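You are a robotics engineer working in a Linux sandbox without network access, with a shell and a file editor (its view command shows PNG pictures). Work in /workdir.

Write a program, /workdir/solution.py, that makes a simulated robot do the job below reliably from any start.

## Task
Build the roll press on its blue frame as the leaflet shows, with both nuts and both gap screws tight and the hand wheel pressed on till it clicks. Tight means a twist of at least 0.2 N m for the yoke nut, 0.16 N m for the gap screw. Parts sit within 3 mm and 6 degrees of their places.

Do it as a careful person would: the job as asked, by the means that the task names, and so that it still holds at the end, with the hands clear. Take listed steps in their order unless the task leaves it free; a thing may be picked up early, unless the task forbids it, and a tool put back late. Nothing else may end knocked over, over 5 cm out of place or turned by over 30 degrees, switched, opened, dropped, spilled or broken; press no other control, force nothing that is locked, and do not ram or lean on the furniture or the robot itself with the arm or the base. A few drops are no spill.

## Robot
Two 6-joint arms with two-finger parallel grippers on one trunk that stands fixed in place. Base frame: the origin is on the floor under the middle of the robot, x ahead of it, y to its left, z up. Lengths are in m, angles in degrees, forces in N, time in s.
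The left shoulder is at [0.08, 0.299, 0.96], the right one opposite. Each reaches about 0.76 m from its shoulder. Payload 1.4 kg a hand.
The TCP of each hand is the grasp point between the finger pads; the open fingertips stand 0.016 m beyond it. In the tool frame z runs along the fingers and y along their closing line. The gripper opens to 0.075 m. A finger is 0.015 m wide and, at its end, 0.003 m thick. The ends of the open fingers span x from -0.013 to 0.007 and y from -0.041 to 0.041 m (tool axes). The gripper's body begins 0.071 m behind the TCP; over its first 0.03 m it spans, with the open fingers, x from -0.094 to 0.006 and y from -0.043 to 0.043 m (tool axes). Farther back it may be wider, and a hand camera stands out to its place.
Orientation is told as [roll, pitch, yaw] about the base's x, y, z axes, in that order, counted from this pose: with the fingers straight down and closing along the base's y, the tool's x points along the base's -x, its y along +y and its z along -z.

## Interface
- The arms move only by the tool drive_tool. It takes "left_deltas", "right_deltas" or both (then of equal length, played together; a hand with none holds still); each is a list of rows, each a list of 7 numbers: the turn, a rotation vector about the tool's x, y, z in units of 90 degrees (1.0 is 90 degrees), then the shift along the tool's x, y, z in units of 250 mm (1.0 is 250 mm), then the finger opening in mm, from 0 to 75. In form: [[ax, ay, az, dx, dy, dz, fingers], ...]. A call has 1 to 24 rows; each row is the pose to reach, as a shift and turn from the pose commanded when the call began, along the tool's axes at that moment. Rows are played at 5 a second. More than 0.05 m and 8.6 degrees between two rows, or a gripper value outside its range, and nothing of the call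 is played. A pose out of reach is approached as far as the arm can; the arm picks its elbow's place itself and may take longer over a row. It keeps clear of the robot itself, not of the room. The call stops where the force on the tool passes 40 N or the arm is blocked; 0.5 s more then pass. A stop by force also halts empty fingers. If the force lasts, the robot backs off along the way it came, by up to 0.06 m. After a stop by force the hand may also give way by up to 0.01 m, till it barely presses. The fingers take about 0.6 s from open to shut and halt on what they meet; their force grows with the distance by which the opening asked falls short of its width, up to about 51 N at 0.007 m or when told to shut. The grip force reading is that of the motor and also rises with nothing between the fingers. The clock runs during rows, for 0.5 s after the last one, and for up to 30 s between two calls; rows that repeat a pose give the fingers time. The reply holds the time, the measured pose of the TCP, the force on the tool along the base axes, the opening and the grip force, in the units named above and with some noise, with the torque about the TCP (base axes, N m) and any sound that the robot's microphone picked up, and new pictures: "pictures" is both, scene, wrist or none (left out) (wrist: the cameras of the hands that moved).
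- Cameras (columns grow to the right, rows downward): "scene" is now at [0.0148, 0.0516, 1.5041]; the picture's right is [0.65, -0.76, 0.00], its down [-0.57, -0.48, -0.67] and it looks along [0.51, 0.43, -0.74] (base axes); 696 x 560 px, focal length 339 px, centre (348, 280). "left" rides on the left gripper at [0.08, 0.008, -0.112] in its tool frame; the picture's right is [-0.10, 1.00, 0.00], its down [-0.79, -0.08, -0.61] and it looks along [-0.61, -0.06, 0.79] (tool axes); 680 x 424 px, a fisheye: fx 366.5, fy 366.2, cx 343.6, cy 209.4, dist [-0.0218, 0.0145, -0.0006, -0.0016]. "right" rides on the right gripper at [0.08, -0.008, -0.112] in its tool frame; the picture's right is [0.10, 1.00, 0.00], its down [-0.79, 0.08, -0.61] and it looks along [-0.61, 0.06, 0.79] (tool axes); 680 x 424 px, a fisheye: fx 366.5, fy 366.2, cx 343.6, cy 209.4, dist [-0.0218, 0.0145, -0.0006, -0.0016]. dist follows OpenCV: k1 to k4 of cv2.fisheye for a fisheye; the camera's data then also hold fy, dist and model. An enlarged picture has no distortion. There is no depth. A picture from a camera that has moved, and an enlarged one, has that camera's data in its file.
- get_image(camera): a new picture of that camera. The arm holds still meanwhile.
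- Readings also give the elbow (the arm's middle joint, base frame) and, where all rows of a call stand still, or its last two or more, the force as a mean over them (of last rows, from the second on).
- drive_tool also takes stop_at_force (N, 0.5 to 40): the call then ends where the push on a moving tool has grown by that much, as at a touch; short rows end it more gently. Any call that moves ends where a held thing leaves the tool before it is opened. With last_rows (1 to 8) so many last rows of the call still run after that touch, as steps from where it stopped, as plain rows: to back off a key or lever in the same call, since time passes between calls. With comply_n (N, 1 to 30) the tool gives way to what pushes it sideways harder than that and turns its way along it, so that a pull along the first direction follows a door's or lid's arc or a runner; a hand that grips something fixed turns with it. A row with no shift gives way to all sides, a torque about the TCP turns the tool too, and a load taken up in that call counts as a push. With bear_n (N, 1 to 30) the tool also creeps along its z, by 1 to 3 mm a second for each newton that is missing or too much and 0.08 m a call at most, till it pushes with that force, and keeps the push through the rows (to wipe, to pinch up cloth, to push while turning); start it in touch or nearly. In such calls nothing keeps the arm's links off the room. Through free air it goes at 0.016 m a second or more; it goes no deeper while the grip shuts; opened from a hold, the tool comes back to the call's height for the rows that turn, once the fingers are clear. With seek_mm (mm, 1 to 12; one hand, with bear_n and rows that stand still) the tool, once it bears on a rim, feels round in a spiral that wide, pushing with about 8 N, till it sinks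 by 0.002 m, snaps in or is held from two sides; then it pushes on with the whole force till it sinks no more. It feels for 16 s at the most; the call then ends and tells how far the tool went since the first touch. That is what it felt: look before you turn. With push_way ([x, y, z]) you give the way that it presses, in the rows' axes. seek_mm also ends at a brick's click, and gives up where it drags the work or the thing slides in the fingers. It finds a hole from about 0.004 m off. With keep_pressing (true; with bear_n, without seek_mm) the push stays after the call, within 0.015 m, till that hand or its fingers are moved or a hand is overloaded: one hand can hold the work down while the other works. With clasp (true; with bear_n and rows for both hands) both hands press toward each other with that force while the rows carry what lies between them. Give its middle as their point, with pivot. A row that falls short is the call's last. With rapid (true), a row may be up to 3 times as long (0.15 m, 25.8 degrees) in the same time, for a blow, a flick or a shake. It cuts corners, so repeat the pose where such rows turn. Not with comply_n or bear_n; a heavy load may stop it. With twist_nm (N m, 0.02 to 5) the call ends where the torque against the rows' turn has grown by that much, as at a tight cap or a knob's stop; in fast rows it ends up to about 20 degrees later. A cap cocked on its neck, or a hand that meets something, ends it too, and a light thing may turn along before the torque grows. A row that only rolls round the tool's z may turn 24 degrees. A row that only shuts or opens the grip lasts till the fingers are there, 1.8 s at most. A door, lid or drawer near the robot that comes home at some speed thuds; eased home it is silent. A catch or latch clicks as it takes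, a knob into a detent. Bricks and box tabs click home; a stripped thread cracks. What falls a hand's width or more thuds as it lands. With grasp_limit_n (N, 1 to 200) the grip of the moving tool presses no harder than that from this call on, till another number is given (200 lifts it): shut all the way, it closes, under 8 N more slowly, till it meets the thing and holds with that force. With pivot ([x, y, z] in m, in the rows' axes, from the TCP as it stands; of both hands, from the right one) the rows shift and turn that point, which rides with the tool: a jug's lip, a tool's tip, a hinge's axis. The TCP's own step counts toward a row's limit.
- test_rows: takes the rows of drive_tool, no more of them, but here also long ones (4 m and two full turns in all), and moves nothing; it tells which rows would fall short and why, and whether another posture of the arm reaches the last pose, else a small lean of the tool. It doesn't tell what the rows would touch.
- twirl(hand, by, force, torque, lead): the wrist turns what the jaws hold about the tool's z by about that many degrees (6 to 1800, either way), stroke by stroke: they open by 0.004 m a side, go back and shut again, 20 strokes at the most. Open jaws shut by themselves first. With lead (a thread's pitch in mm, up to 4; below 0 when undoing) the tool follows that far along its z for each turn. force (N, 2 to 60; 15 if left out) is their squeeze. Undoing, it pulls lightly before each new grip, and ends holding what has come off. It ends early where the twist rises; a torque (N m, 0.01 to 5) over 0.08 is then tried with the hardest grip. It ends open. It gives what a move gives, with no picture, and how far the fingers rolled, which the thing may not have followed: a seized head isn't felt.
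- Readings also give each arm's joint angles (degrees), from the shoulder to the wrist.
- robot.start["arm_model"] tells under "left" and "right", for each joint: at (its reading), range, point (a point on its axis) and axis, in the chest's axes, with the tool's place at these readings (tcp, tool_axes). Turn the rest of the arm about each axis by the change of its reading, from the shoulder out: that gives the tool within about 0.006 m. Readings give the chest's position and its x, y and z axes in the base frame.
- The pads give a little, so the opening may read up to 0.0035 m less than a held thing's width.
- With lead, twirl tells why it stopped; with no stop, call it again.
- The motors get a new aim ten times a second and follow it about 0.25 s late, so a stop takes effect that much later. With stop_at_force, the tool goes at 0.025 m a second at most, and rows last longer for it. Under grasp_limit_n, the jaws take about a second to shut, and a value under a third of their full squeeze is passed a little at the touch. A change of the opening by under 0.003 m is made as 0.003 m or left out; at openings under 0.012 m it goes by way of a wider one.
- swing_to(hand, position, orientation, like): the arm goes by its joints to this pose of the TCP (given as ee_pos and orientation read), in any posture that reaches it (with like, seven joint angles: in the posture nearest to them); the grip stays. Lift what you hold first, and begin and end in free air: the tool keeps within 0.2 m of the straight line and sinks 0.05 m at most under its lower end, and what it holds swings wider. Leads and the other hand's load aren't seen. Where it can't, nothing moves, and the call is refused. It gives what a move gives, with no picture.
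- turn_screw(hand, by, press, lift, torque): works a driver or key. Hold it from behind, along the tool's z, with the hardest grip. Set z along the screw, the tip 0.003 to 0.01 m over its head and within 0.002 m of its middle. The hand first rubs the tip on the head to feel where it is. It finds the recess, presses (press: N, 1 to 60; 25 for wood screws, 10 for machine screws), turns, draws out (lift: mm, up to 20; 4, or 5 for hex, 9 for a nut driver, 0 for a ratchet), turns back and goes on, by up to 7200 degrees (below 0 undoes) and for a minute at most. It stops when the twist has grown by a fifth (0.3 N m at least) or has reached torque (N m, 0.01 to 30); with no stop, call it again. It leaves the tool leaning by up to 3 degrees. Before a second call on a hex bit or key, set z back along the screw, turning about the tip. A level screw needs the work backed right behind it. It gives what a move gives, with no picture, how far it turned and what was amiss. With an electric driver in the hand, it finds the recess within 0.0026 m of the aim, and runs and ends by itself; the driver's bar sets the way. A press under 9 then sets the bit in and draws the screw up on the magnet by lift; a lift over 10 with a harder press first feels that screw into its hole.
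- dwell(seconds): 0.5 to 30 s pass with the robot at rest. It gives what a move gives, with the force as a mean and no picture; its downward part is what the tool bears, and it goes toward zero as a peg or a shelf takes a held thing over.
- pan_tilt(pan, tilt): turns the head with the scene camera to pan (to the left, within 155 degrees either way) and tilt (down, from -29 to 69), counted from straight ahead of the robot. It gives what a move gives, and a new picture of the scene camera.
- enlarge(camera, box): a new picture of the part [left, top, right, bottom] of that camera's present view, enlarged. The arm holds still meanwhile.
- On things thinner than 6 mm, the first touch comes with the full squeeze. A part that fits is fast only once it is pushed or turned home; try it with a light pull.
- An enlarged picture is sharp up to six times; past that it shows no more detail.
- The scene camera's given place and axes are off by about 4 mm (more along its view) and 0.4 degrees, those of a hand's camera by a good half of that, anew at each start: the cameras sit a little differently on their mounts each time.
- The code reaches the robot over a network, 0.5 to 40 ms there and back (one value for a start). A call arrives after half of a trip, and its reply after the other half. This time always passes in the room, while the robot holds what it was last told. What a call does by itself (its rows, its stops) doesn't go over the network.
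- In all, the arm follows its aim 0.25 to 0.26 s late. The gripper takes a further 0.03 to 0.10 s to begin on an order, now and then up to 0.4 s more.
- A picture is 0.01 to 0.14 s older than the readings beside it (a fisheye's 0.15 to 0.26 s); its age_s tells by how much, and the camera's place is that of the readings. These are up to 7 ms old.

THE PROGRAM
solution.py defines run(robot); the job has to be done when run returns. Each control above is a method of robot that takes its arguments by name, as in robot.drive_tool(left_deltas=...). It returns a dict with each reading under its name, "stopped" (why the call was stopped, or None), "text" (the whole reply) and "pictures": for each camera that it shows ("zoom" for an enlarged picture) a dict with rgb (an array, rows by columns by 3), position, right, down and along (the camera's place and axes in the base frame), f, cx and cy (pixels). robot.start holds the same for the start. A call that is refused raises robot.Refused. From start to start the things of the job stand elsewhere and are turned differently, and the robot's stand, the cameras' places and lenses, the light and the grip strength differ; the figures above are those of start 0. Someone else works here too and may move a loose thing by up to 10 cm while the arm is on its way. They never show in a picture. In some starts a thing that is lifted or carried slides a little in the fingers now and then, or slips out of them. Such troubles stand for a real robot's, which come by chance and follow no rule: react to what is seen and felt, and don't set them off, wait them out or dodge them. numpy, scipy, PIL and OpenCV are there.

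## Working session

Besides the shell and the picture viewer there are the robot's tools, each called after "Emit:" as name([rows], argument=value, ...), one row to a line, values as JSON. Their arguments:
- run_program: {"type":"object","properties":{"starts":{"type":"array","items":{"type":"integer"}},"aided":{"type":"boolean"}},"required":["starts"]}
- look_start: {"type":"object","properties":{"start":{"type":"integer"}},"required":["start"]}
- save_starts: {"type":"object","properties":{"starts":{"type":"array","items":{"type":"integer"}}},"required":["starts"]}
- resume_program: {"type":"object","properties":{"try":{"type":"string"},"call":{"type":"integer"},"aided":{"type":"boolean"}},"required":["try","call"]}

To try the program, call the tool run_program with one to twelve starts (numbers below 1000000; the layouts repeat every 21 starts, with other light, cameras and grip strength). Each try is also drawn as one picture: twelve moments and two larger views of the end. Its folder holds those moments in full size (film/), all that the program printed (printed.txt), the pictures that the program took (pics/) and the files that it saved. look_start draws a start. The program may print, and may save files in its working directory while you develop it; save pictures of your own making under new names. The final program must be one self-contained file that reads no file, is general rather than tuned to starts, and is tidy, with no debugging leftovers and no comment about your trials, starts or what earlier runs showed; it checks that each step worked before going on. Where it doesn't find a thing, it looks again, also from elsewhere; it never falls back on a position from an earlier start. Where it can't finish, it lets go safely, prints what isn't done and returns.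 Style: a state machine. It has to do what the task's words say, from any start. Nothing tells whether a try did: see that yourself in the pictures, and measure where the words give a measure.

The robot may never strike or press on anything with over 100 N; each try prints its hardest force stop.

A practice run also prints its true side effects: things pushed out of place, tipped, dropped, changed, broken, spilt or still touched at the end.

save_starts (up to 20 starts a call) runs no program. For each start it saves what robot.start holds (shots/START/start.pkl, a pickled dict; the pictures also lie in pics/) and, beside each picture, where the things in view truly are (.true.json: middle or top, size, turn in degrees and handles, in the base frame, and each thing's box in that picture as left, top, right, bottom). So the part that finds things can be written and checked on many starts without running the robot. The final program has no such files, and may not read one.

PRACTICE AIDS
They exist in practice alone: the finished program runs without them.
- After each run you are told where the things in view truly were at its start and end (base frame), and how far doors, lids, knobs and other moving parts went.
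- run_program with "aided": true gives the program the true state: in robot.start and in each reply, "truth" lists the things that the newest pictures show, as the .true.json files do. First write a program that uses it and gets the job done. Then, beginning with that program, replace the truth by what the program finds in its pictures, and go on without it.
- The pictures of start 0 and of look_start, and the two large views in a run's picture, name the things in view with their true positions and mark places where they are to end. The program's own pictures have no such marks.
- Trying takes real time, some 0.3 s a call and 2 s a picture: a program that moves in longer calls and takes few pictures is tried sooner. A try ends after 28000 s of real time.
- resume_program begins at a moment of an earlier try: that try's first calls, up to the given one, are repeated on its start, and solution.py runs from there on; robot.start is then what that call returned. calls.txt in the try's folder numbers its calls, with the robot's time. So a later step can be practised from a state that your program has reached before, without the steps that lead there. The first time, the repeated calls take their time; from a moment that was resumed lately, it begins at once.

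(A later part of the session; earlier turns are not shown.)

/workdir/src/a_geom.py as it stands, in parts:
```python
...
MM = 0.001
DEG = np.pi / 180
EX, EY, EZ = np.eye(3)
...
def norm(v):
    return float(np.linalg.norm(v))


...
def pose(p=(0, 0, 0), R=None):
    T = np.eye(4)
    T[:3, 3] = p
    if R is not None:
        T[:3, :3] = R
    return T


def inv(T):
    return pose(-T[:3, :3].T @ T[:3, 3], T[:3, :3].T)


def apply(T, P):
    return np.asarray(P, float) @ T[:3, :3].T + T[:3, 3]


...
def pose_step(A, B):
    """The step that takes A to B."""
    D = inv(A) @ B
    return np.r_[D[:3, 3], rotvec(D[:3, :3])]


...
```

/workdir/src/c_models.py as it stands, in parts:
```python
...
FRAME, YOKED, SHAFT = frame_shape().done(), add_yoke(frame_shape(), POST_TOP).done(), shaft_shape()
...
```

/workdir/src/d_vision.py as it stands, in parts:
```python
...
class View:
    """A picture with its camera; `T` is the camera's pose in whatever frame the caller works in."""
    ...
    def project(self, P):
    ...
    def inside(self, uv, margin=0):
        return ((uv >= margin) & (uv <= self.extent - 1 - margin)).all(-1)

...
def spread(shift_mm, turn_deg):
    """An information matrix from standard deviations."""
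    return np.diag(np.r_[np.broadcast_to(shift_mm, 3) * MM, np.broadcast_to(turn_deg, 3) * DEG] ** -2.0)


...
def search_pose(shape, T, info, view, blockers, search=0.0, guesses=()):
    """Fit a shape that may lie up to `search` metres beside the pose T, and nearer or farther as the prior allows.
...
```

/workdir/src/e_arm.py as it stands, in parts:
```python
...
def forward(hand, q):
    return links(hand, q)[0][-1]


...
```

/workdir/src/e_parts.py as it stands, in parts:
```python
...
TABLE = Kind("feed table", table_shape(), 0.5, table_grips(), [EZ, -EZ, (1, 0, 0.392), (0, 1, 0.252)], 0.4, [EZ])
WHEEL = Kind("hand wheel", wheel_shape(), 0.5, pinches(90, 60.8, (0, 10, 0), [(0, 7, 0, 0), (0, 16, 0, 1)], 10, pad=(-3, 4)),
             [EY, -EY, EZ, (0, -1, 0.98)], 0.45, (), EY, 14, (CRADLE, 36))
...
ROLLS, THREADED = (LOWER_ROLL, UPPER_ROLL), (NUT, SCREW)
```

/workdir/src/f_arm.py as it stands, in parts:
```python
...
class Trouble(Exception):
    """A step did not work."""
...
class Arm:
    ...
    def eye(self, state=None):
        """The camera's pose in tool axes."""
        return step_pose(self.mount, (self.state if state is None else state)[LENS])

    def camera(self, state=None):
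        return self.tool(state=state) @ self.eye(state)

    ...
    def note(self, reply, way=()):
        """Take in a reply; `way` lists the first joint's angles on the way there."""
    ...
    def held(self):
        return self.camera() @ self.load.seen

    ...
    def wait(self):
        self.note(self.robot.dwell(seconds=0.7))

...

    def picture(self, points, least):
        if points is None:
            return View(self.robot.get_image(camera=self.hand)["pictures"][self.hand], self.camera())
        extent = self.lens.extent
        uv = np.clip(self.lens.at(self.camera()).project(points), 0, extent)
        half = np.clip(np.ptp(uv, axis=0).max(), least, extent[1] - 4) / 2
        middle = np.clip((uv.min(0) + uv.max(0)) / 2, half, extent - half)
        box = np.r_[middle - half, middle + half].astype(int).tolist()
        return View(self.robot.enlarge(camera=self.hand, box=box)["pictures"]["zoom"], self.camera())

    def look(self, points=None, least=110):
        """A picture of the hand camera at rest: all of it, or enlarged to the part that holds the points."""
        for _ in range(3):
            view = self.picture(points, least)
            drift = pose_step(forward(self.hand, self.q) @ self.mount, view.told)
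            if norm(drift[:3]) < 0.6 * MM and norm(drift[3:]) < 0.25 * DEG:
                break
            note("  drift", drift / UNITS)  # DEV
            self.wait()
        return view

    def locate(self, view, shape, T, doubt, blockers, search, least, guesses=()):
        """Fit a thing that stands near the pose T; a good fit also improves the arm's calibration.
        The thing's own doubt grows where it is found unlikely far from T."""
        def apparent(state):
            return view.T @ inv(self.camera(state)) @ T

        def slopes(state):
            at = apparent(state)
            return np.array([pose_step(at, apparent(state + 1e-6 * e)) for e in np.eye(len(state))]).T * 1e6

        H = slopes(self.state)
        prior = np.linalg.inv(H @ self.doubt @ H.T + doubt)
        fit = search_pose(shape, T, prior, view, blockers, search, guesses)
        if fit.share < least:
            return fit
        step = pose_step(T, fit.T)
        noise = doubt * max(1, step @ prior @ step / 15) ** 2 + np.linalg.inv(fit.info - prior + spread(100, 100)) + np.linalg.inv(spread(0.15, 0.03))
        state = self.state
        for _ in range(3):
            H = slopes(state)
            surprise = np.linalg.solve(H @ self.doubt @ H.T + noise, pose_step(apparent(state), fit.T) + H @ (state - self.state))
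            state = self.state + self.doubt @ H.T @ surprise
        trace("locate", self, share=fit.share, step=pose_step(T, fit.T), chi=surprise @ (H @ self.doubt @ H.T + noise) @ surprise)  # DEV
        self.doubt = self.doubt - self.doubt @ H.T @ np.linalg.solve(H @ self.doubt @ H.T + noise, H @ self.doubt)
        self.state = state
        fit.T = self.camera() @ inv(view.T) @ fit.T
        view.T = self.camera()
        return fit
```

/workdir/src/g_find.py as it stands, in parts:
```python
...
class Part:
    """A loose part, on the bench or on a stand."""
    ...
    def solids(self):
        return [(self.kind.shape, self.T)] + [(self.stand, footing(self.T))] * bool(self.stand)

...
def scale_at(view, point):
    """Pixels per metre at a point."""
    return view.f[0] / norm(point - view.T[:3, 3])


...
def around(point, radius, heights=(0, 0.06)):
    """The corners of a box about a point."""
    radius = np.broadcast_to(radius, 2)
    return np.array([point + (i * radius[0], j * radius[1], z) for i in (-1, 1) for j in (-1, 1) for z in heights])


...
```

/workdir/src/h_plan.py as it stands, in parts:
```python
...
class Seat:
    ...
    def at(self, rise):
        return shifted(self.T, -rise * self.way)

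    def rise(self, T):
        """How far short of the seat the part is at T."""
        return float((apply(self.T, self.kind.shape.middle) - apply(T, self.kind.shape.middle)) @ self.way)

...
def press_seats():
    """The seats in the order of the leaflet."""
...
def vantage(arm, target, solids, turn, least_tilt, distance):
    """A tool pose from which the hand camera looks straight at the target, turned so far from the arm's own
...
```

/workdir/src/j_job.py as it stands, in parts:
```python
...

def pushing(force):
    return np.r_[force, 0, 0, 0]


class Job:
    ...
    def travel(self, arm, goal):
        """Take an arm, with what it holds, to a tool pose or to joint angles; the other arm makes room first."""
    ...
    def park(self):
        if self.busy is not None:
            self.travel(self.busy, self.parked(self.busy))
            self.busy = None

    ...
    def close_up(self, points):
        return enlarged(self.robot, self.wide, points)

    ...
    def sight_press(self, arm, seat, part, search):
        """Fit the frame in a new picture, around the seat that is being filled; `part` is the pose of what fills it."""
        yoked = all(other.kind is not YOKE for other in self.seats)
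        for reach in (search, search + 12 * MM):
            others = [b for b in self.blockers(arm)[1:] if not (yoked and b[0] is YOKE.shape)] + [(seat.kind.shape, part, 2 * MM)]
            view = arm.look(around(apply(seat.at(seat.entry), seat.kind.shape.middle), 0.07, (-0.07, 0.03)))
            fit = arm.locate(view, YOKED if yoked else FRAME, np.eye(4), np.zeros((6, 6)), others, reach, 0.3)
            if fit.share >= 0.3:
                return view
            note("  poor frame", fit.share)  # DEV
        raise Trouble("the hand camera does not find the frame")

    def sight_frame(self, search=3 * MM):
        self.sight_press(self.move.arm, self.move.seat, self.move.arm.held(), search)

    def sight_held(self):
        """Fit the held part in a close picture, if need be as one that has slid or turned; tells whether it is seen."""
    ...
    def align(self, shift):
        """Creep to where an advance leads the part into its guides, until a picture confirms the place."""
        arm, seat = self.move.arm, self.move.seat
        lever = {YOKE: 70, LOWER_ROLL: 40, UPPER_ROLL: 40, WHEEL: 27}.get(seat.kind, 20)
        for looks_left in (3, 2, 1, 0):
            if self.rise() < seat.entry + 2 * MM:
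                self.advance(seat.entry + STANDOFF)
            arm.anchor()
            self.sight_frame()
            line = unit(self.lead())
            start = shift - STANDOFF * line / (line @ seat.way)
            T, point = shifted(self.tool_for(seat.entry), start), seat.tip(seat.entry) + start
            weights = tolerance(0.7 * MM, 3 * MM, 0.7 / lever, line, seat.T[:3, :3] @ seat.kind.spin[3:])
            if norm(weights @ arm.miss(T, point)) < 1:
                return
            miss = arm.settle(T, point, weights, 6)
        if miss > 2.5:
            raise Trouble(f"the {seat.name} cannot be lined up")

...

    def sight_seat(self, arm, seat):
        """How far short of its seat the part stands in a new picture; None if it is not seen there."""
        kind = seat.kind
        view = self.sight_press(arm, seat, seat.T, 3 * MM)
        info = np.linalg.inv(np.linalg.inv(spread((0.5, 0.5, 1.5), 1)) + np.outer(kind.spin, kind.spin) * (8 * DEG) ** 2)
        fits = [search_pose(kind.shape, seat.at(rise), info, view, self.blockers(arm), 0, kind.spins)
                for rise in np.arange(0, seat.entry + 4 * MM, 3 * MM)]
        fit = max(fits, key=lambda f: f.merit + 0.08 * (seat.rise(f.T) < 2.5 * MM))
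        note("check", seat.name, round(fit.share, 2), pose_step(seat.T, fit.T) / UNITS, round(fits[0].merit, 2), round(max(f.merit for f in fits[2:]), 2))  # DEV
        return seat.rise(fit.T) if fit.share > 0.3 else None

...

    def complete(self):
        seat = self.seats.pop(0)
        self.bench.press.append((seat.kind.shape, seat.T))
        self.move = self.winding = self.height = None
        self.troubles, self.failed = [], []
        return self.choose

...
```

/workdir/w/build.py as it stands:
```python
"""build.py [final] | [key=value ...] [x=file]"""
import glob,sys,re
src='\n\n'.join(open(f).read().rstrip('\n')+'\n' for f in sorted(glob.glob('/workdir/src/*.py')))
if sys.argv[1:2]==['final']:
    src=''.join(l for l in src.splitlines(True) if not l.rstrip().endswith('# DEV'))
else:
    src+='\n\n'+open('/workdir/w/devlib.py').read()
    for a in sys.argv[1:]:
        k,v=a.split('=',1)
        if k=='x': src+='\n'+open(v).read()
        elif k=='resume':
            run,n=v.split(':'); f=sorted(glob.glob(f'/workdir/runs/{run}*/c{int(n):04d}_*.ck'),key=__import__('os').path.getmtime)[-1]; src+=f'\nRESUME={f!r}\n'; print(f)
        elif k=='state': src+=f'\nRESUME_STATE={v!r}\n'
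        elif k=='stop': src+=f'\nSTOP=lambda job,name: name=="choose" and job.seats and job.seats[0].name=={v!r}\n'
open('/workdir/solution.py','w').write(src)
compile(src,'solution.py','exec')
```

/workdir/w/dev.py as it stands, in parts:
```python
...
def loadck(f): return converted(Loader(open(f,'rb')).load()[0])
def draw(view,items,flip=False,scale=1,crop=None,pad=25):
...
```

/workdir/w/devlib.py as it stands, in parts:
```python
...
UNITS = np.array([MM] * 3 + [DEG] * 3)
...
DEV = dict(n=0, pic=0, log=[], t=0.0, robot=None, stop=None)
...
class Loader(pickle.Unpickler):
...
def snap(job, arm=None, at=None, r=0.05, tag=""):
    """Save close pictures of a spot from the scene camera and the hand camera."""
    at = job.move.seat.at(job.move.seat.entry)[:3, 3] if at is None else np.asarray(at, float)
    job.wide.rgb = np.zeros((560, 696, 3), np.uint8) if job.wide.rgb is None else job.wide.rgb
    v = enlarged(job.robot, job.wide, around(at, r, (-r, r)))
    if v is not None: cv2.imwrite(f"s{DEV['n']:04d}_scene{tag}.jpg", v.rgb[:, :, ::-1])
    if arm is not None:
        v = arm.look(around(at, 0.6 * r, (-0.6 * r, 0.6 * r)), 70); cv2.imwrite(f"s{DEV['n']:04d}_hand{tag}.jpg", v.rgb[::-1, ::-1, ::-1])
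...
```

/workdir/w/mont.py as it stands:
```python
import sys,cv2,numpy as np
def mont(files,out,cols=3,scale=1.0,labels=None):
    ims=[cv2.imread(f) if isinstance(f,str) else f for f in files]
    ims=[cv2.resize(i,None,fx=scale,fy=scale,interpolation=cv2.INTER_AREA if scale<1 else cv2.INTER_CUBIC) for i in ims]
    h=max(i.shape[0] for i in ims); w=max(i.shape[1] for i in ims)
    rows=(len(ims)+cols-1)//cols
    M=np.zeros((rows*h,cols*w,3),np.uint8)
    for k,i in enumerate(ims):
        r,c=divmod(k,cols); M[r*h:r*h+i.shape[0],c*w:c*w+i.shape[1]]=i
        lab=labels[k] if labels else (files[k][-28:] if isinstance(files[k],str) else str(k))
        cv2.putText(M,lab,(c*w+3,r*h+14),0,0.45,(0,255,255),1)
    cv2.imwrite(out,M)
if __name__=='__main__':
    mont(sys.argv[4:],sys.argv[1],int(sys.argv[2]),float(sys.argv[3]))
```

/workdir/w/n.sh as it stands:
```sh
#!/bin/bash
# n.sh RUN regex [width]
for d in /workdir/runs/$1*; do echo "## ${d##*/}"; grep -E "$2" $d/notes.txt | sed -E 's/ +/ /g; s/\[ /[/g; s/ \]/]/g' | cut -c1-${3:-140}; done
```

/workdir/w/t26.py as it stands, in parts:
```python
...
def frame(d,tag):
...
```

```bash
cd /workdir; cat src/c_models.py; cat src/a_geom.py
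```

```text
# ---------------------------------------------------------------- the press and its parts
# Frame axes: x from its front to its back, y toward the gears, z up from the bench. Sizes in mm.

STAND_Y, STUD_X, BLOCK_X = 66.0, 25.6, 46.0
SILL_TOP, POST_TOP, STUD_TOP, PIN_TOP, BLOCK_TOP, PEG_TOP = 31.1, 105.5, 127.4, 116.5, 35.3, 44.9
HALF_HIGH, DOUBLE_HIGH, YOKE_HIGH, NUT_HIGH, SCREW_HIGH, KNOB_FOOT = 18.0, 34.3, 12.0, 18.0, 53.0, 39.3
SHAFT_END, HUB_SEAT, HUB_END, TEETH = 102.0, 81.5, 32.8, 17


def mirrored(a, b):
    return [(a, b), (-b, -a)]


def polygon(n, r, centre=(0, 0)):
    a = np.arange(n) * 2 * np.pi / n
    return np.c_[np.cos(a), np.sin(a)] * r + centre


def frame_shape():
    s = Shape(2.5)
    s.box((-69.2, 69.2), (-104.7, 104.7), (0, 12.9), "blue", 1.9)
    for y in mirrored(57, 75):
        s.box((-36, 36), y, (12.9, SILL_TOP), "blue", 1.8)
        for x in mirrored(15.3, 36):
            s.box(x, y, (SILL_TOP, POST_TOP), "blue", 2.6)
    for x in mirrored(35.8, 56.2):
        s.box(x, (-22, 22), (12.9, BLOCK_TOP), "blue", 2.9)
    for i in (-1, 1):
        for j in (-1, 1):
            top, r, chamfer = (PIN_TOP, 3.85, 1.6) if i == j else (STUD_TOP, 3.78, 1.05)
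            s.rod((i * STUD_X, j * STAND_Y, POST_TOP), EZ, top - POST_TOP, r, "steel", (0, chamfer))
            s.rod((i * BLOCK_X, j * 11, BLOCK_TOP), EZ, PEG_TOP - BLOCK_TOP, 2.9, "steel", (0, 0.6))
            s.prism(polygon(6, 7, (i * 58, j * 93)), 12.9, 18.8, "steel")
    return s


def bearing_shape(high, groove_down):
    s = Shape(1.2)
    a, w, g = 14.95, 12.5, 7.4
    s.box((-g, g), (-w, w), (g * groove_down, high - g), "bronze", edges=False)
    for x in mirrored(g, a):
        s.box(x, (-w, w), (0, high), "bronze", edges=False)
    for z, up, grooved, arc in ((high, 1, True, (100, 260)), (0, -1, groove_down, (-80, 80))):
        for i in (-1, 1):
            s.edge((i * a, -9, z), (i * a, 9, z), up * EZ, i * EX, 0.2, "bronze", FREE)
            for x in mirrored(8, 14.5) if grooved else [(-14.5, 14.5)]:
                s.edge((x[0], i * w, z), (x[1], i * w, z), up * EZ, i * EY, 0.6, "bronze", FREE)
            if grooved:
                s.edge((i * g, -12, z), (i * g, 12, z), up * EZ, -i * EX, 0, "bronze", FREE)
                s.ring(np.array([0, i * w, z]), EY, g + 0.2, (0, i), (-1, 0), "bronze", arc, FREE)
    for x in mirrored(a, 19.7):
        for y in mirrored(9.55, w):
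            s.box(x, y, (0.1, high - 0.1), "bronze", 0.25)
    return s.done()


def roll_shape(long_end):
    s = Shape(1.6)
    s.rod((0, -35.4, 0), EY, 70.8, 16.4, "steel", (0.7, 0.7))
    for i in (-1, 1):
        s.rod((0, i * 35.4, 0), i * EY, 17.6, 9, "steel")
        s.ring(np.array([0, i * 35.5, 0]), i * EY, 9.1, (0, 1), (1, 0), "steel", owner=FREE)
        s.rod((0, i * 53, 0), i * EY, 28, 6.8, "steel")
    s.rod((0, 81, 0), EY, 9, 14.2, "black")
    tooth = np.array([(13.5, -1.4), (16, -1.4), (18.1, -0.35), (18.1, 0.35), (16, 1.4), (13.5, 1.4)])
    for a in np.arange(TEETH) * 2 * np.pi / TEETH:
        s.prism(tooth @ rot(a * EZ)[:2, :2], 81, 90, "black", axes=(0, 2, 1))
    if long_end:
        s.rod((0, -81, 0), -EY, SHAFT_END - 81, 6, "steel", (0, 1))
    return s.done()


def shaft_shape():
    s = Shape(1.0)
    s.rod((0, -86, 0), -EY, SHAFT_END - 86, 6, "steel", (0, 1))
    return s.done()


def add_yoke(s, z):
    x, c = 35.9, 3.1
    for a, b in mirrored(54, 78):
        outline = [(-x, a + c), (c - x, a), (x - c, a), (x, a + c), (x, b - c), (x - c, b), (c - x, b), (-x, b - c)]
        s.prism(outline, z, z + YOKE_HIGH, "yellow", 0.8)
    s.box((-12.2, 12.2), (-54, 54), (z, z + YOKE_HIGH), "yellow", 0.8)
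    return s


def nut_shape():
    s = Shape(0.8)
    s.rod((0, 0, 0), EZ, 6, 7.6, "bronze", (0.4, 0))
    s.rod((0, 0, 6), EZ, NUT_HIGH - 6, 11.6, "bronze")
    s.ring(np.array([0, 0, NUT_HIGH]), EZ, 4.5, (0, 1), (-1, 0), "bronze", owner=FREE)
    return s.done()


def screw_shape():
    s = Shape(1.2)
    s.rod((0, 0, 0), EZ, KNOB_FOOT, 3.9, "steel", (0.8, 0))
    s.star((0, 0, KNOB_FOOT), EZ, SCREW_HIGH - KNOB_FOOT, 15.6, 1.65, 12, "red")
    return s.done()


def table_shape():
    s = Shape(1.5)
    s.box((-10, 10), (-20, 20), (0, 27.8), "white", 0.1)
    s.box((-20.9, 20.9), (-27, 27), (27.8, 30.8), "white", 0.2)
    for y in mirrored(24, 27):
        s.box((-20.9, 20.9), y, (30.8, 36.8), "white", 0.2)
    return s.done()


def wheel_shape():
    s = Shape(1.5)
    s.star((0, 0, 0), EY, 14, 31.2, 3, 14, "black")
    s.rod((0, 14, 0), EY, HUB_END - 14, 12, "black")
    s.rod((0, 0, 0), -EY, 1.6, 10, "steel")
    return s.done()


def block_shape(*boxes):
    s = Shape(3.0)
    for box in boxes:
        s.box(*box, "green", edges=False)
    return s.done()


FRAME, YOKED, SHAFT = frame_shape().done(), add_yoke(frame_shape(), POST_TOP).done(), shaft_shape()
# The green stands, about the spot on the bench under the part that they hold.
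RACK = block_shape(((-36, 36), (-55, 55), (0, 5)), *[((-36, 36), y, (5, 23)) for y in mirrored(38, 50)],
                   *[(x, y, (23, 35)) for x in mirrored(10, 36) for y in mirrored(38, 50)])
SCREW_BLOCK = block_shape(((-19, 19), (-19, 19), (0, 26)))
CRADLE = block_shape(((-28, 28), (-20, 34), (0, 4)), ((-27, 27), (-7, 21), (4, 18)))
LEAFLET = block_shape(((160, 320), (-200, 290), (0, 280)))  # the room that it may take up behind the frame
CHEST = block_shape(((-175, 175), (-435, 435), (840, 905)))  # in the robot's base frame

# Cross sections of a finger in tool axes: z, x from and to, inner and outer face beyond the half opening.
FINGER = [(16, -5, 6.8, 0, 3), (0, -20, 6.8, 0.4, 7.5), (-38, -58, 6.8, 2, 19.5), (-54, -95, 6.8, 3, 25), (-62, -95, 6.8, 3, 25.6)]


def hand_shape(hand, opening, with_camera=True):
    """The gripper in tool axes, for an opening in m."""
    return gripper_shape(hand, round(opening / MM) / 2, with_camera)


@lru_cache(maxsize=None)
def gripper_shape(hand, h, with_camera):
    s = Shape(3.0)
    for i in (-1, 1):
        cuts = [[(x, i * (h + y), z) for x, y in ((x0, y0), (x1, y0), (x1, y1), (x0, y1))] for z, x0, x1, y0, y1 in FINGER]
        for a, b in zip(cuts, cuts[1:]):
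            s.hull(a, b, "black", edges=False)
    s.box((-95, 6.8), (-44, 44), (-88, -62), "black", edges=False)
    s.box((-93, -15), (-29, 29), (-150, -88), "black", edges=False)
    s.box((-82, -6), (-38, 38), (-215, -150), "black", edges=False)
    if with_camera:
        y = 7.5 * SIDE[hand]
        s.box((-15, 75), (y - 5, y + 5), (-129, -119), "black", edges=False)
        s.prism(polygon(4, 16, (83, -124)), y - 12, y + 12, "black", edges=False, axes=(0, 2, 1))
    return s.done()
from functools import lru_cache

import cv2
import numpy as np
from scipy.spatial import cKDTree
from scipy.spatial.transform import Rotation

MM = 0.001
DEG = np.pi / 180
EX, EY, EZ = np.eye(3)


# ---------------------------------------------------------------- poses

def unit(v):
    v = np.asarray(v, float)
    return v / np.maximum(np.linalg.norm(v, axis=-1, keepdims=True), 1e-12)


def norm(v):
    return float(np.linalg.norm(v))


def rot(v):
    return cv2.Rodrigues(np.array(v, float))[0]


def rotvec(R):
    return Rotation.from_matrix(R).as_rotvec()


def pose(p=(0, 0, 0), R=None):
    T = np.eye(4)
    T[:3, 3] = p
    if R is not None:
        T[:3, :3] = R
    return T


def inv(T):
    return pose(-T[:3, :3].T @ T[:3, 3], T[:3, :3].T)


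def apply(T, P):
    return np.asarray(P, float) @ T[:3, :3].T + T[:3, 3]


def step_pose(T, d):
    """T moved by the shift d[:3] and the turn d[3:], both in its own axes."""
    return T @ pose(d[:3], rot(d[3:]))


def pose_step(A, B):
    """The step that takes A to B."""
    D = inv(A) @ B
    return np.r_[D[:3, 3], rotvec(D[:3, :3])]


def blend(A, B, s):
    return step_pose(A, s * pose_step(A, B))


def shifted(T, v):
    return pose(v) @ T


def turned(T, point, turn):
    """T turned by the rotation vector `turn` about a line through `point`."""
    return pose(point, rot(turn)) @ pose(-np.asarray(point)) @ T


def heading(T):
    return float(np.arctan2(T[1, 0] - T[0, 1], T[0, 0] + T[1, 1]))


def wrap(a, period=2 * np.pi):
    return (a + period / 2) % period - period / 2


def skew(v):
    return np.array([[0, -v[2], v[1]], [v[2], 0, -v[0]], [-v[1], v[0], 0.0]])
```

```bash
cd /workdir; python3 - <<'E'
import re
p='src/f_arm.py'; s=open(p).read()
old=s[s.index("    def picture(self, points, least):"):s.index("    def locate(self")]
new='''    def picture(self, points, least):
        extent = self.lens.extent
        uv = np.zeros((1, 2)) if points is None else np.clip(self.lens.at(self.camera()).project(points), 0, extent)
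        if points is None or np.ptp(uv[:, 0]) > 0.9 * extent[0]:
            return View(self.robot.get_image(camera=self.hand)["pictures"][self.hand], self.camera())
        half = np.clip(np.ptp(uv, axis=0).max(), least, extent[1] - 4) / 2
        middle = np.clip((uv.min(0) + uv.max(0)) / 2, half, extent - half)
        box = np.r_[middle - half, middle + half].astype(int).tolist()
        return View(self.robot.enlarge(camera=self.hand, box=box)["pictures"]["zoom"], self.camera())

    def look(self, points=None, least=110):
        """A picture of the hand camera at rest: all of it, or enlarged to the part that holds the points."""
        before = forward(self.hand, self.q) @ self.mount
        for _ in range(3):
            view = self.picture(points, least)
            drift, before = pose_step(before, view.told), view.told
            if norm(drift[:3]) < 0.8 * MM and norm(drift[3:]) < 0.25 * DEG:
                break
            note("  drift", drift / UNITS)  # DEV
            self.wait()
        return view

'''
s=s.replace(old,new); open(p,'w').write(s)
E
cat w/dev.py | head -60; cat > w/t51.py <<'E'
exec(open('/workdir/w/dev.py').read())
job=loadck('036_start12',989) if 0 else None
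E
grep -n "def loadck" -A12 w/dev.py
```

```text
import glob,os,pickle,json,sys
for _f in sorted(glob.glob('/workdir/src/*.py'))+['/workdir/w/devlib.py']: exec(compile(open(_f).read(),_f,'exec'))
def note(*a): print(*[round(float(x), 3) if isinstance(x, (float, np.floating)) else x for x in a])
def replay(*a): pass
np.set_printoptions(precision=2,suppress=True,linewidth=170)
sys.path.insert(0,'/workdir/w')
from mont import mont
def loadpic(f):
    f=f[:-4] if f.endswith('.png') else f
    p=pickle.load(open(f+'.pkl','rb')) if os.path.exists(f+'.pkl') else json.load(open(f+'.json'))
    p['rgb']=cv2.imread(f+'.png')[:,:,::-1].copy(); return p
def loadkept(f):
    a=list(Loader(open(f,'rb')).load()); a[3].rgb=cv2.imdecode(a[3].rgb,1); return a
def loadck(f): return converted(Loader(open(f,'rb')).load()[0])
def draw(view,items,flip=False,scale=1,crop=None,pad=25):
    im=cv2.resize(view.rgb[:,:,::-1],None,fx=scale,fy=scale,interpolation=cv2.INTER_CUBIC).copy(); allu=[]
    for sh,T in items:
        P,_,_,col,cont,_=sh.outline(apply(inv(T),view.T[:3,3]))
        u=(view.project(apply(T,P))+.5)*scale-.5; allu.append(u)
        for q,c in zip(u,cont):
            if np.abs(q).max()<5000: cv2.circle(im,(int(q[0]*16),int(q[1]*16)),10,(0,255,0) if c else (255,0,255),-1,cv2.LINE_AA,4)
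    if crop:
        u=allu[-1]; a=np.maximum(u.min(0)-pad,0).astype(int); b=(u.max(0)+pad).astype(int); im=im[a[1]:b[1],a[0]:b[0]]
    return im[::-1,::-1].copy() if flip else im
def drawres(v,shape,T,bl,scale=2,reach=5,flip=True):
    im=cv2.resize((255*(v.rgb/255)**.75).astype(np.uint8)[:,:,::-1],None,fx=scale,fy=scale,interpolation=cv2.INTER_CUBIC).copy()
    P,uv,nr,col,con,idx=seen_edges(shape,T,v,bl); off,w=nearest_edges(v,uv,nr,col,con,reach)
    for u,n,o,k,c in zip((uv+.5)*scale-.5,nr,off,w,con):
        a=tuple((u*16).astype(int)); b=tuple(((u+n*o*scale*4)*16).astype(int))
        if k>.05: cv2.line(im,a,b,(0,0,255),1,cv2.LINE_AA,4)
        cv2.circle(im,a,20,((0,255,0) if c else (255,0,255)) if k>.05 else (255,255,0),-1,cv2.LINE_AA,4)
    return im[::-1,::-1].copy() if flip else im
14:def loadck(f): return converted(Loader(open(f,'rb')).load()[0])
15-def draw(view,items,flip=False,scale=1,crop=None,pad=25):
16-    im=cv2.resize(view.rgb[:,:,::-1],None,fx=scale,fy=scale,interpolation=cv2.INTER_CUBIC).copy(); allu=[]
17-    for sh,T in items:
18-        P,_,_,col,cont,_=sh.outline(apply(inv(T),view.T[:3,3]))
19-        u=(view.project(apply(T,P))+.5)*scale-.5; allu.append(u)
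20-        for q,c in zip(u,cont):
21-            if np.abs(q).max()<5000: cv2.circle(im,(int(q[0]*16),int(q[1]*16)),10,(0,255,0) if c else (255,0,255),-1,cv2.LINE_AA,4)
22-    if crop:
23-        u=allu[-1]; a=np.maximum(u.min(0)-pad,0).astype(int); b=(u.max(0)+pad).astype(int); im=im[a[1]:b[1],a[0]:b[0]]
24-    return im[::-1,::-1].copy() if flip else im
25-def drawres(v,shape,T,bl,scale=2,reach=5,flip=True):
26-    im=cv2.resize((255*(v.rgb/255)**.75).astype(np.uint8)[:,:,::-1],None,fx=scale,fy=scale,interpolation=cv2.INTER_CUBIC).copy()
```

```bash
cd /workdir; export OMP_NUM_THREADS=1; cat > w/t51.py <<'E'
exec(open('/workdir/w/dev.py').read())
job=loadck('/workdir/runs/036_start12/c0979_survey.ck')
views=Loader(open('/workdir/runs/036_start12/v0989.pkl','rb')).load() if os.path.exists('/workdir/runs/036_start12/v0989.pkl') else None
print(glob.glob('/workdir/runs/036_start12/v*'))
for v in views: v.rgb=cv2.imdecode(v.rgb,1)
ims=[]
allseats=press_seats()
for v in views:
    if not v.inside(v.project(np.array([[.046,0,.06]])),30)[0]: continue
    print(v.extent, scale_at(v,np.zeros(3))*MM)
    for k,seat in enumerate(allseats[:15]):
        kind=seat.kind
        bl=[(FRAME,np.eye(4),.5*MM)]+[(s.kind.shape,s.T,.5*MM) for s in allseats[:14] if s is not seat]
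        info = np.linalg.inv(np.linalg.inv(spread((0.5, 0.5, 1.5), 1)) + np.outer(kind.spin, kind.spin) * (8 * DEG) ** 2)
        fits = [search_pose(kind.shape, seat.at(rise), info, v, bl, 0, kind.spins) for rise in np.arange(0, min(seat.entry,.02) + 4 * MM, 3 * MM)]
        print(seat.name,[(round(f.share,2),round(f.merit,2),round(seat.rise(f.T)/MM,1)) for f in fits[:5]], fits[0].count)
    ims.append(draw(v,[(TABLE.shape,allseats[13].T)],scale=2,crop=True,pad=200))
mont(ims,'/workdir/w/m1.png',2,1.0,['']*len(ims))
E
python3 w/t51.py | sed 's/np.float64//g' | cut -c1-170
```

```text
['/workdir/runs/036_start12/v0989.pkl']
[696 560] 2.1800063361194737
left lower half bearing [((0.01), (0.01), 0.0), ((0.06), (0.05), 3.0), ((0.15), (0.13), 6.1), ((0.28), (0.23), 9.1), ((0.06), (0.05), 12.0)] 0
right lower half bearing [((0.0), (0.0), 0.0), ((0.0), (0.0), 3.0), ((0.0), (0.0), 6.0), (0.0, 0.0, 9.0), (0.0, 0.0, 12.0)] 0
lower roll [((0.47), (0.46), -0.2), ((0.54), (0.5), 3.4), ((0.53), (0.51), 6.0), ((0.41), (0.43), 9.5)] 114
left double bearing [((0.05), (0.05), -0.0), ((0.05), (0.05), 3.0), ((0.04), (0.03), 6.0), ((0.05), (0.05), 9.0), ((0.05), (0.05), 12.0)] 3
right double bearing [((0.0), (0.0), -0.0), ((0.0), (0.0), 3.0), ((0.01), (0.01), 6.0), ((0.03), (0.02), 9.0), ((0.07), (0.05), 12.0)] 0
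upper roll [((0.48), (0.49), 0.0), ((0.47), (0.48), 2.8), ((0.48), (0.45), 5.1), ((0.5), (0.47), 10.4)] 118
left upper half bearing [((0.22), (0.16), -0.0), ((0.31), (0.25), 3.0), ((0.31), (0.25), 6.0), ((0.31), (0.25), 9.0), ((0.29), (0.22), 12.2)] 3
right upper half bearing [(0.0, 0.0, 0.0), ((0.44), (0.28), 3.0), ((0.28), (0.16), 6.0), (0.0, 0.0, 9.0), (0.0, 0.0, 12.0)] 0
yoke [((0.85), (0.84), -0.3), ((0.85), (0.83), 0.1), ((0.1), (0.24), 4.9), ((0.47), (0.38), 10.7), ((0.46), (0.38), 11.2)] 147
left yoke nut [((0.77), (0.75), 0.1), ((0.3), (0.24), 2.2), ((0.24), (0.18), 5.4), ((0.21), (0.23), 8.6), ((0.4), (0.36), 11.9)] 155
right yoke nut [((0.67), (0.51), -0.2), ((0.26), (0.22), 3.0), ((0.22), (0.24), 6.0), ((0.19), (0.15), 9.0), ((0.18), (0.13), 12.0)] 10
left gap screw [((0.64), (0.67), 1.4), ((0.72), (0.73), 2.7), ((0.27), (0.27), 6.1), ((0.29), (0.24), 8.8), ((0.24), (0.19), 11.8)] 102
right gap screw [((0.78), (0.7), 0.4), ((0.78), (0.67), 1.8), ((0.48), (0.39), 5.4), ((0.29), (0.24), 8.7), ((0.26), (0.22), 11.6)] 35
rear feed table [((0.92), (0.86), 0.4), ((0.92), (0.86), 0.8), ((0.27), (0.25), 5.8), ((0.19), (0.18), 8.9), ((0.13), (0.12), 11.9)] 60
front feed table [((0.12), (0.09), 0.8), ((0.11), (0.09), 1.7), ((0.03), (0.05), 6.0), ((0.04), (0.04), 8.7), ((0.01), (0.01), 11.9)] 19
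```

View /workdir/w/m1.png

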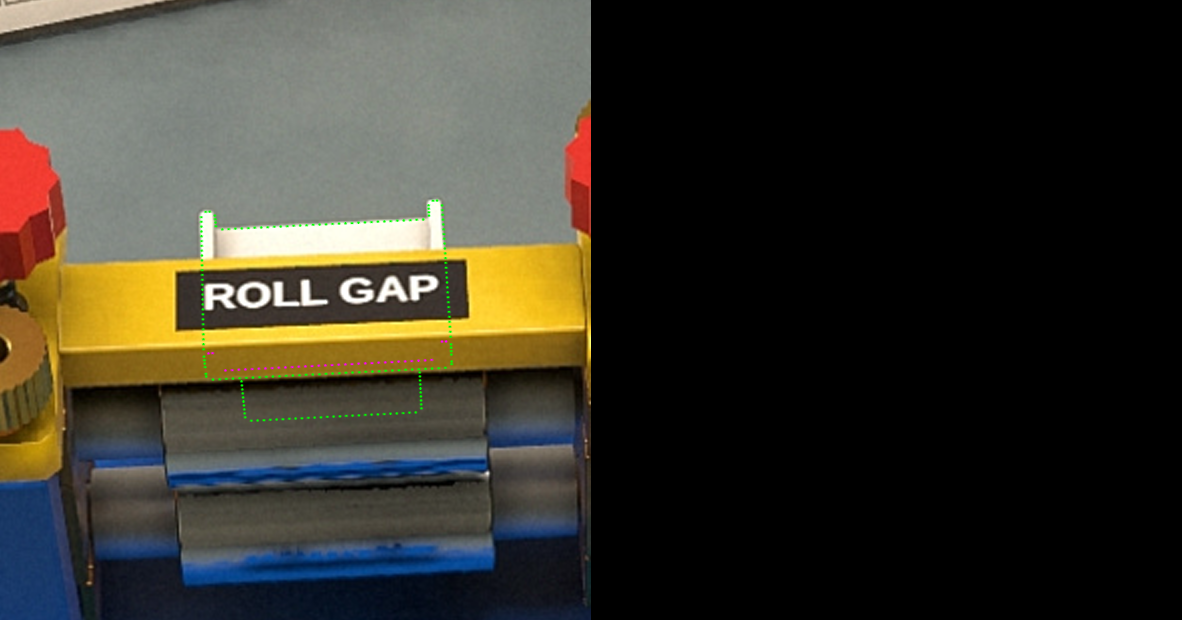

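```bash
cd /workdir; python3 - <<'E'
p='src/j_job.py'; s=open(p).read()
old=s[s.index("    def sight_seat(self, arm, seat):"):s.index("    def complete(self):")]
new='''    def looks_at_seat(self):
        """Pictures of the seat, each with what hides things in it and the share of an outline that counts as seen:
        from where the hand is, from the head, then from other sides."""
        arm, seat = self.move.arm, self.move.seat
        middle = apply(seat.T, seat.kind.shape.middle)
        yield self.sight_press(arm, seat, seat.T, 3 * MM), self.blockers(arm), 0.3
        self.park()
        yield self.close_up(around(middle, 0.1, (-0.03, 0.05))), self.blockers(), 0.6
        for turn in (25, -25):
            T = vantage(arm, middle, self.bench.solids(), turn, 5, 0.3)
            if T is not None:
                self.travel(arm, T)
                yield self.sight_press(arm, seat, seat.T, 10 * MM), self.blockers(arm), 0.3

    def inspect(self):
        """See that the part is in its seat. One that is stuck on its way there is taken anew."""
        seat, rises = self.move.seat, []
        for view, blockers, least in self.looks_at_seat():
            fit = view and fit_in_guides(view, seat, blockers)
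            if fit and fit.share > least:
                rises.append(seat.rise(fit.T))
                if seat.kind in THREADED:
                    self.height = rises[-1]
                    return self.reach_knob
                if rises[-1] < 2.5 * MM and seat.kind is not WHEEL:
                    return self.complete
        self.troubles.append(f"the {seat.name} is not in its place")
        if not rises:
            return self.survey
        self.bench.parts.append(Part(seat.kind, seat.at(np.median(rises))))
        return self.choose

'''
s=s.replace(old,new)
s=s.replace('''def pushing(force):''','''def fit_in_guides(view, seat, blockers):
    """The best fit of a part that is in its seat or on its way there; in doubt, the seated one."""
    kind = seat.kind
    info = np.linalg.inv(np.linalg.inv(spread((0.5, 0.5, 1.5), 1)) + np.outer(kind.spin, kind.spin) * (8 * DEG) ** 2)
    rises = np.arange(0, seat.entry + 4 * MM, 3 * MM)
    fits = [search_pose(kind.shape, seat.at(rise), info, view, blockers, 0, kind.spins) for rise in rises]
    fit = max(fits, key=lambda f: f.merit + 0.08 * (seat.rise(f.T) < 2.5 * MM))
    note("check", seat.name, round(fit.share, 2), fit.count, pose_step(seat.T, fit.T) / UNITS, round(fits[0].merit, 2), round(max(f.merit for f in fits[2:]), 2))  # DEV
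    return fit


def pushing(force):''')
s=s.replace('''        """Fit the frame in a new picture, around the seat that is being filled; `part` is the pose of what fills it."""''','''        """Fit the frame in a new picture, around the seat that is being filled by a part with this pose.
        Gives that picture, or None if it does not show the frame."""''')
s=s.replace('''            note("  poor frame", fit.share)  # DEV
        raise Trouble("the hand camera does not find the frame")

    def sight_frame(self, search=3 * MM):
        self.sight_press(self.move.arm, self.move.seat, self.move.arm.held(), search)
''','''            note("  poor frame", fit.share)  # DEV
        return None

    def sight_frame(self, search=3 * MM):
        if not self.sight_press(self.move.arm, self.move.seat, self.move.arm.held(), search):
            raise Trouble("the hand camera does not find the frame")
''')
s=s.replace("for looks_left in (3, 2, 1, 0):","for _ in range(4):")
open(p,'w').write(s)
E
grep -n "sight_press" src/j_job.py; cat > w/x50.py <<'E'
def _snapped(name, r=0.06):
    f = getattr(Job, name)
    def g(self, *a, **k):
        out = f(self, *a, **k)
        if self.move and self.move.seat.kind in (WHEEL,): snap(self, self.move.arm, self.move.seat.T[:3, 3] + 0.02 * EY, r, name)
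        return out
    g.__name__ = name
    setattr(Job, name, g)
for _n in ("align", "dive", "release"): _snapped(_n)
E
python3 w/build.py resume=032_start12:863 x=w/x50.py
```

```text
290:    def sight_press(self, arm, seat, part, search):
304:        if not self.sight_press(self.move.arm, self.move.seat, self.move.arm.held(), search):
474:        yield self.sight_press(arm, seat, seat.T, 3 * MM), self.blockers(arm), 0.3
481:                yield self.sight_press(arm, seat, seat.T, 10 * MM), self.blockers(arm), 0.3
532:        self.sight_press(arm, seat, T, 4 * MM)
/workdir/runs/032_start12/c0863_choose.ck
```

Emit:
resume_program(try="032_start12", call=863)

```text
start 12: the program ran to its end; ended at 1903 s after 280 calls; force stops 0; side effects: none; picture: runs/037_start12/film.png
truly, at the start (base frame, m): 
truly, at the end (base frame, m): lower roll middle [0.59, 0.015, 0.789], turned 180.0 degrees; long-ended upper roll middle [0.59, 0.005, 0.824], turned 0.0 degrees; press yoke middle [0.59, 0.01, 0.852], turned -91.0 degrees; half bearing middle [0.59, -0.056, 0.781], turned -90.0 degrees; double bearing middle [0.59, -0.056, 0.807], turned -90.0 degrees; half bearing middle [0.59, 0.076, 0.833], turned -90.0 degrees; feed table middle [0.636, 0.01, 0.794], turned -90.0 degrees; half bearing middle [0.59, 0.076, 0.781], turned -90.0 degrees; double bearing middle [0.59, 0.076, 0.807], turned -90.0 degrees; half bearing middle [0.59, -0.056, 0.833], turned -90.0 degrees; feed table middle [0.544, 0.01, 0.794], turned -90.0 degrees; yoke nut middle [0.616, -0.056, 0.867], turned 2.0 degrees; gap screw middle [0.589, -0.056, 0.87], turned -70.0 degrees; yoke nut middle [0.564, 0.076, 0.867], turned -41.0 degrees; gap screw middle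 [0.591, 0.076, 0.87], turned -60.0 degrees; hand wheel middle [0.59, -0.089, 0.824], turned 0.0 degrees
The roll press is built.
```

```bash
cd /workdir; w/n.sh 037_start12 'TROUBLE|plan|dive|check|lowered|held|stock|revised|push|poor|HEARD|STOPPED|drift' 150 | head -60
```

```text
## 037_start12
[863 0s] plan rear feed table spare (15.0, [('r', 28), ('l', 216)], 36) [0.51 -0.39 -0.77] [0.64 0. -0.77] 0.0
[865 1579s] drift [-0.53 0.75 -0.71 0.01 0.05 0.06]
[870 1585s] drift [-0.78 0.91 -0.84 0. 0.02 0.03]
[878 1598s] drift [-0.18 0.86 -0.81 -0.03 0.03 0.]
[880 1599s] held 0.83 [2. -0.14 -0.7 0.35 -1.34 0.31]
[886 1608s] plan rear feed table rear (9.4, [('l', 216)], 27) [0.78 0. -0.63] [0.78 0. -0.63] 6.429
[901 1640s] held 0.79 [0.7 0.28 0.29 0.04 -0.17 0.41]
[907 1647s] drift [-0.29 0.81 -0. -0.07 -0.04 -0.03]
[909 1648s] drift [-0.65 0.74 0.3 -0.16 -0.03 -0.1]
[914 1653s] dive [-0.24 -0.21 8.64 0.1 0.04 -0.26] 0.87 [0.7 -1. -0.4]
[915 1654s] dive [0.42 -0.08 7.91 0.11 -0.12 -0.13] 1.689 [2.81 -1.89 -0.7]
[916 1656s] dive [0.69 -0.55 7.38 -0.12 -0.19 0.07] 1.448 [2.2 -0.19 0.4]
[918 1657s] held 0.0 [0. 0. 0. 0. 0. 0.]
[919 1657s] held 0.0 [0. 0. 0. 0. 0. 0.]
[925 1663s] dive [1.28 -0.13 7.15 0.16 -0.25 -0.18] 2.194 [-3.9 1.59 -0.2]
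[926 1664s] dive [1.3 -0.18 7.26 0.12 -0.23 -0.1] 0.613 [-1.2 0.2 1.5]
[927 1666s] dive [0.94 -1.23 6.57 -0.24 -0.1 -0.01] 1.479 [-2.9 0.69 1.3]
[934 1673s] dive [0.04 -0.52 8.22 -0.33 -0.04 0.19] 1.384 [-2. 1.19 -0.6]
[935 1675s] dive [0.55 -0.66 7.02 -0.32 -0.14 0.14] 1.289 [1. -1.5 1.]
[936 1676s] dive [0.63 -0.61 6.81 -0.28 -0.14 0.13] 2.794 [-1.3 0.3 -0.9]
[938 1678s] poor frame 0.248
[939 1678s] poor frame 0.269
[939 1678s] TROUBLE the hand camera does not find the frame
[942 1686s] held 0.8 [1.15 -0.04 -0.35 -0.06 -1.03 0.14]
[946 1693s] plan rear feed table rear (9.4, [('l', 215)], 30) [0.77 0. -0.64] [0.77 0. -0.64] 4.286
[957 1709s] held 0.86 [0.01 0.85 -0.14 0.22 -0.22 -0.3]
[983 1737s] dive [-0.25 0.15 4.96 0.37 0.41 0.31] 4.639 [2.2 -1.49 -1.1]
[984 1738s] lowered [-0.12 -1.27 5.33 -0.1 -0.09 -0.22] 4.286 [-2.71 2.29 -1.]
[989 1744s] check rear feed table 0.0 0 [0. 0. 0. 0. 0. 0.] 0.0 0.0
[992 1754s] check rear feed table 0.92 59 [-0.29 0.13 0.82 -0.13 -0.24 0.01] 0.85 0.24
[992 1754s] plan front feed table front (4.0, [('r', 32)], 0) [0.79 0.36 -0.5] [0.87 0. -0.5] 0.0
[995 1762s] drift [0.08 1.01 -1.01 -0. 0.06 -0.04]
[1000 1766s] drift [0.02 1.55 -0.63 -0.04 0.02 -0.06]
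[1008 1780s] drift [-0.28 1.36 -1.28 0.04 0.06 -0.01]
[1011 1782s] drift [-0.26 1.37 -1.12 0.02 0.04 0.02]
[1013 1784s] held 0.86 [-1.81 -0.03 -0.38 0.06 1. 0.24]
[1017 1787s] drift [-0.25 1.46 -1.08 -0.02 0.02 -0.03]
[1021 1790s] drift [-0.36 1.22 -1.38 0.03 0.03 0.01]
[1024 1793s] dive [-0.44 -0.67 5.74 -0.16 0.92 0.14] 3.866 [-0.2 0.2 -0.8]
[1025 1794s] dive [-0.66 -0.74 1.8 -0.19 0.99 0.16] 7.806 [-0.4 1. -1.1]
[1026 1795s] lowered [0.01 -0.33 0.24 -0.11 0.36 -0.01] 0.0 [-0.8 0.5 -0.3]
[1031 1800s] drift [-0.23 1.19 -1. 0.01 0.01 -0.02]
[1033 1801s] check front feed table 0.81 115 [-0.02 0.18 0.54 -0.24 -1.91 -0.52] 0.76 0.38
[1033 1801s] plan hand wheel hand (0.3, [('r', 20)], 4) [-0.16 0.48 -0.87] [0.18 0.5 -0.85] 0.0
[1036 1810s] drift [0.51 1.39 0.45 0.05 -0. -0.07]
[1041 1814s] drift [0.55 1.53 0.22 0.12 -0.03 -0.06]
[1047 1824s] drift [0.7 1.32 0.32 0.04 -0.01 -0.11]
[1050 1825s] drift [0.76 1.26 0.36 0.04 -0. -0.11]
[1052 1827s] held 0.78 [0.07 -0.13 -0.08 0.52 0.18 -0.16]
[1056 1830s] drift [0.72 1.23 0.23 0.08 0. -0.08]
[1061 1834s] drift [0.52 1.54 0.23 0.05 0.02 -0.11]
[1065 1836s] drift [0.51 1.53 0.22 0.06 0.02 -0.11]
[1069 1839s] drift [0.86 1.24 0.05 0.11 -0.02 -0.1]
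[1071 1841s] dive [-2.33 -19.24 -0.19 0.35 0. -0.74] 1.263 [-0.4 -0.81 -0.87]
[1073 1841s] drift [0.85 1.25 0.05 0.1 -0.03 -0.09]
[1077 1844s] drift [0.65 1.51 -0.04 0.07 -0.03 -0.07]
[1079 1846s] held 0.7 [0.03 -0.06 0.07 -0.05 -0.03 -0.05]
[1080 1846s] drift [0.67 1.38 -0.11 0.07 -0.03 -0.07]
[1084 1849s] drift [0.63 1.55 0.1 0.07 -0.05 -0.09]
```

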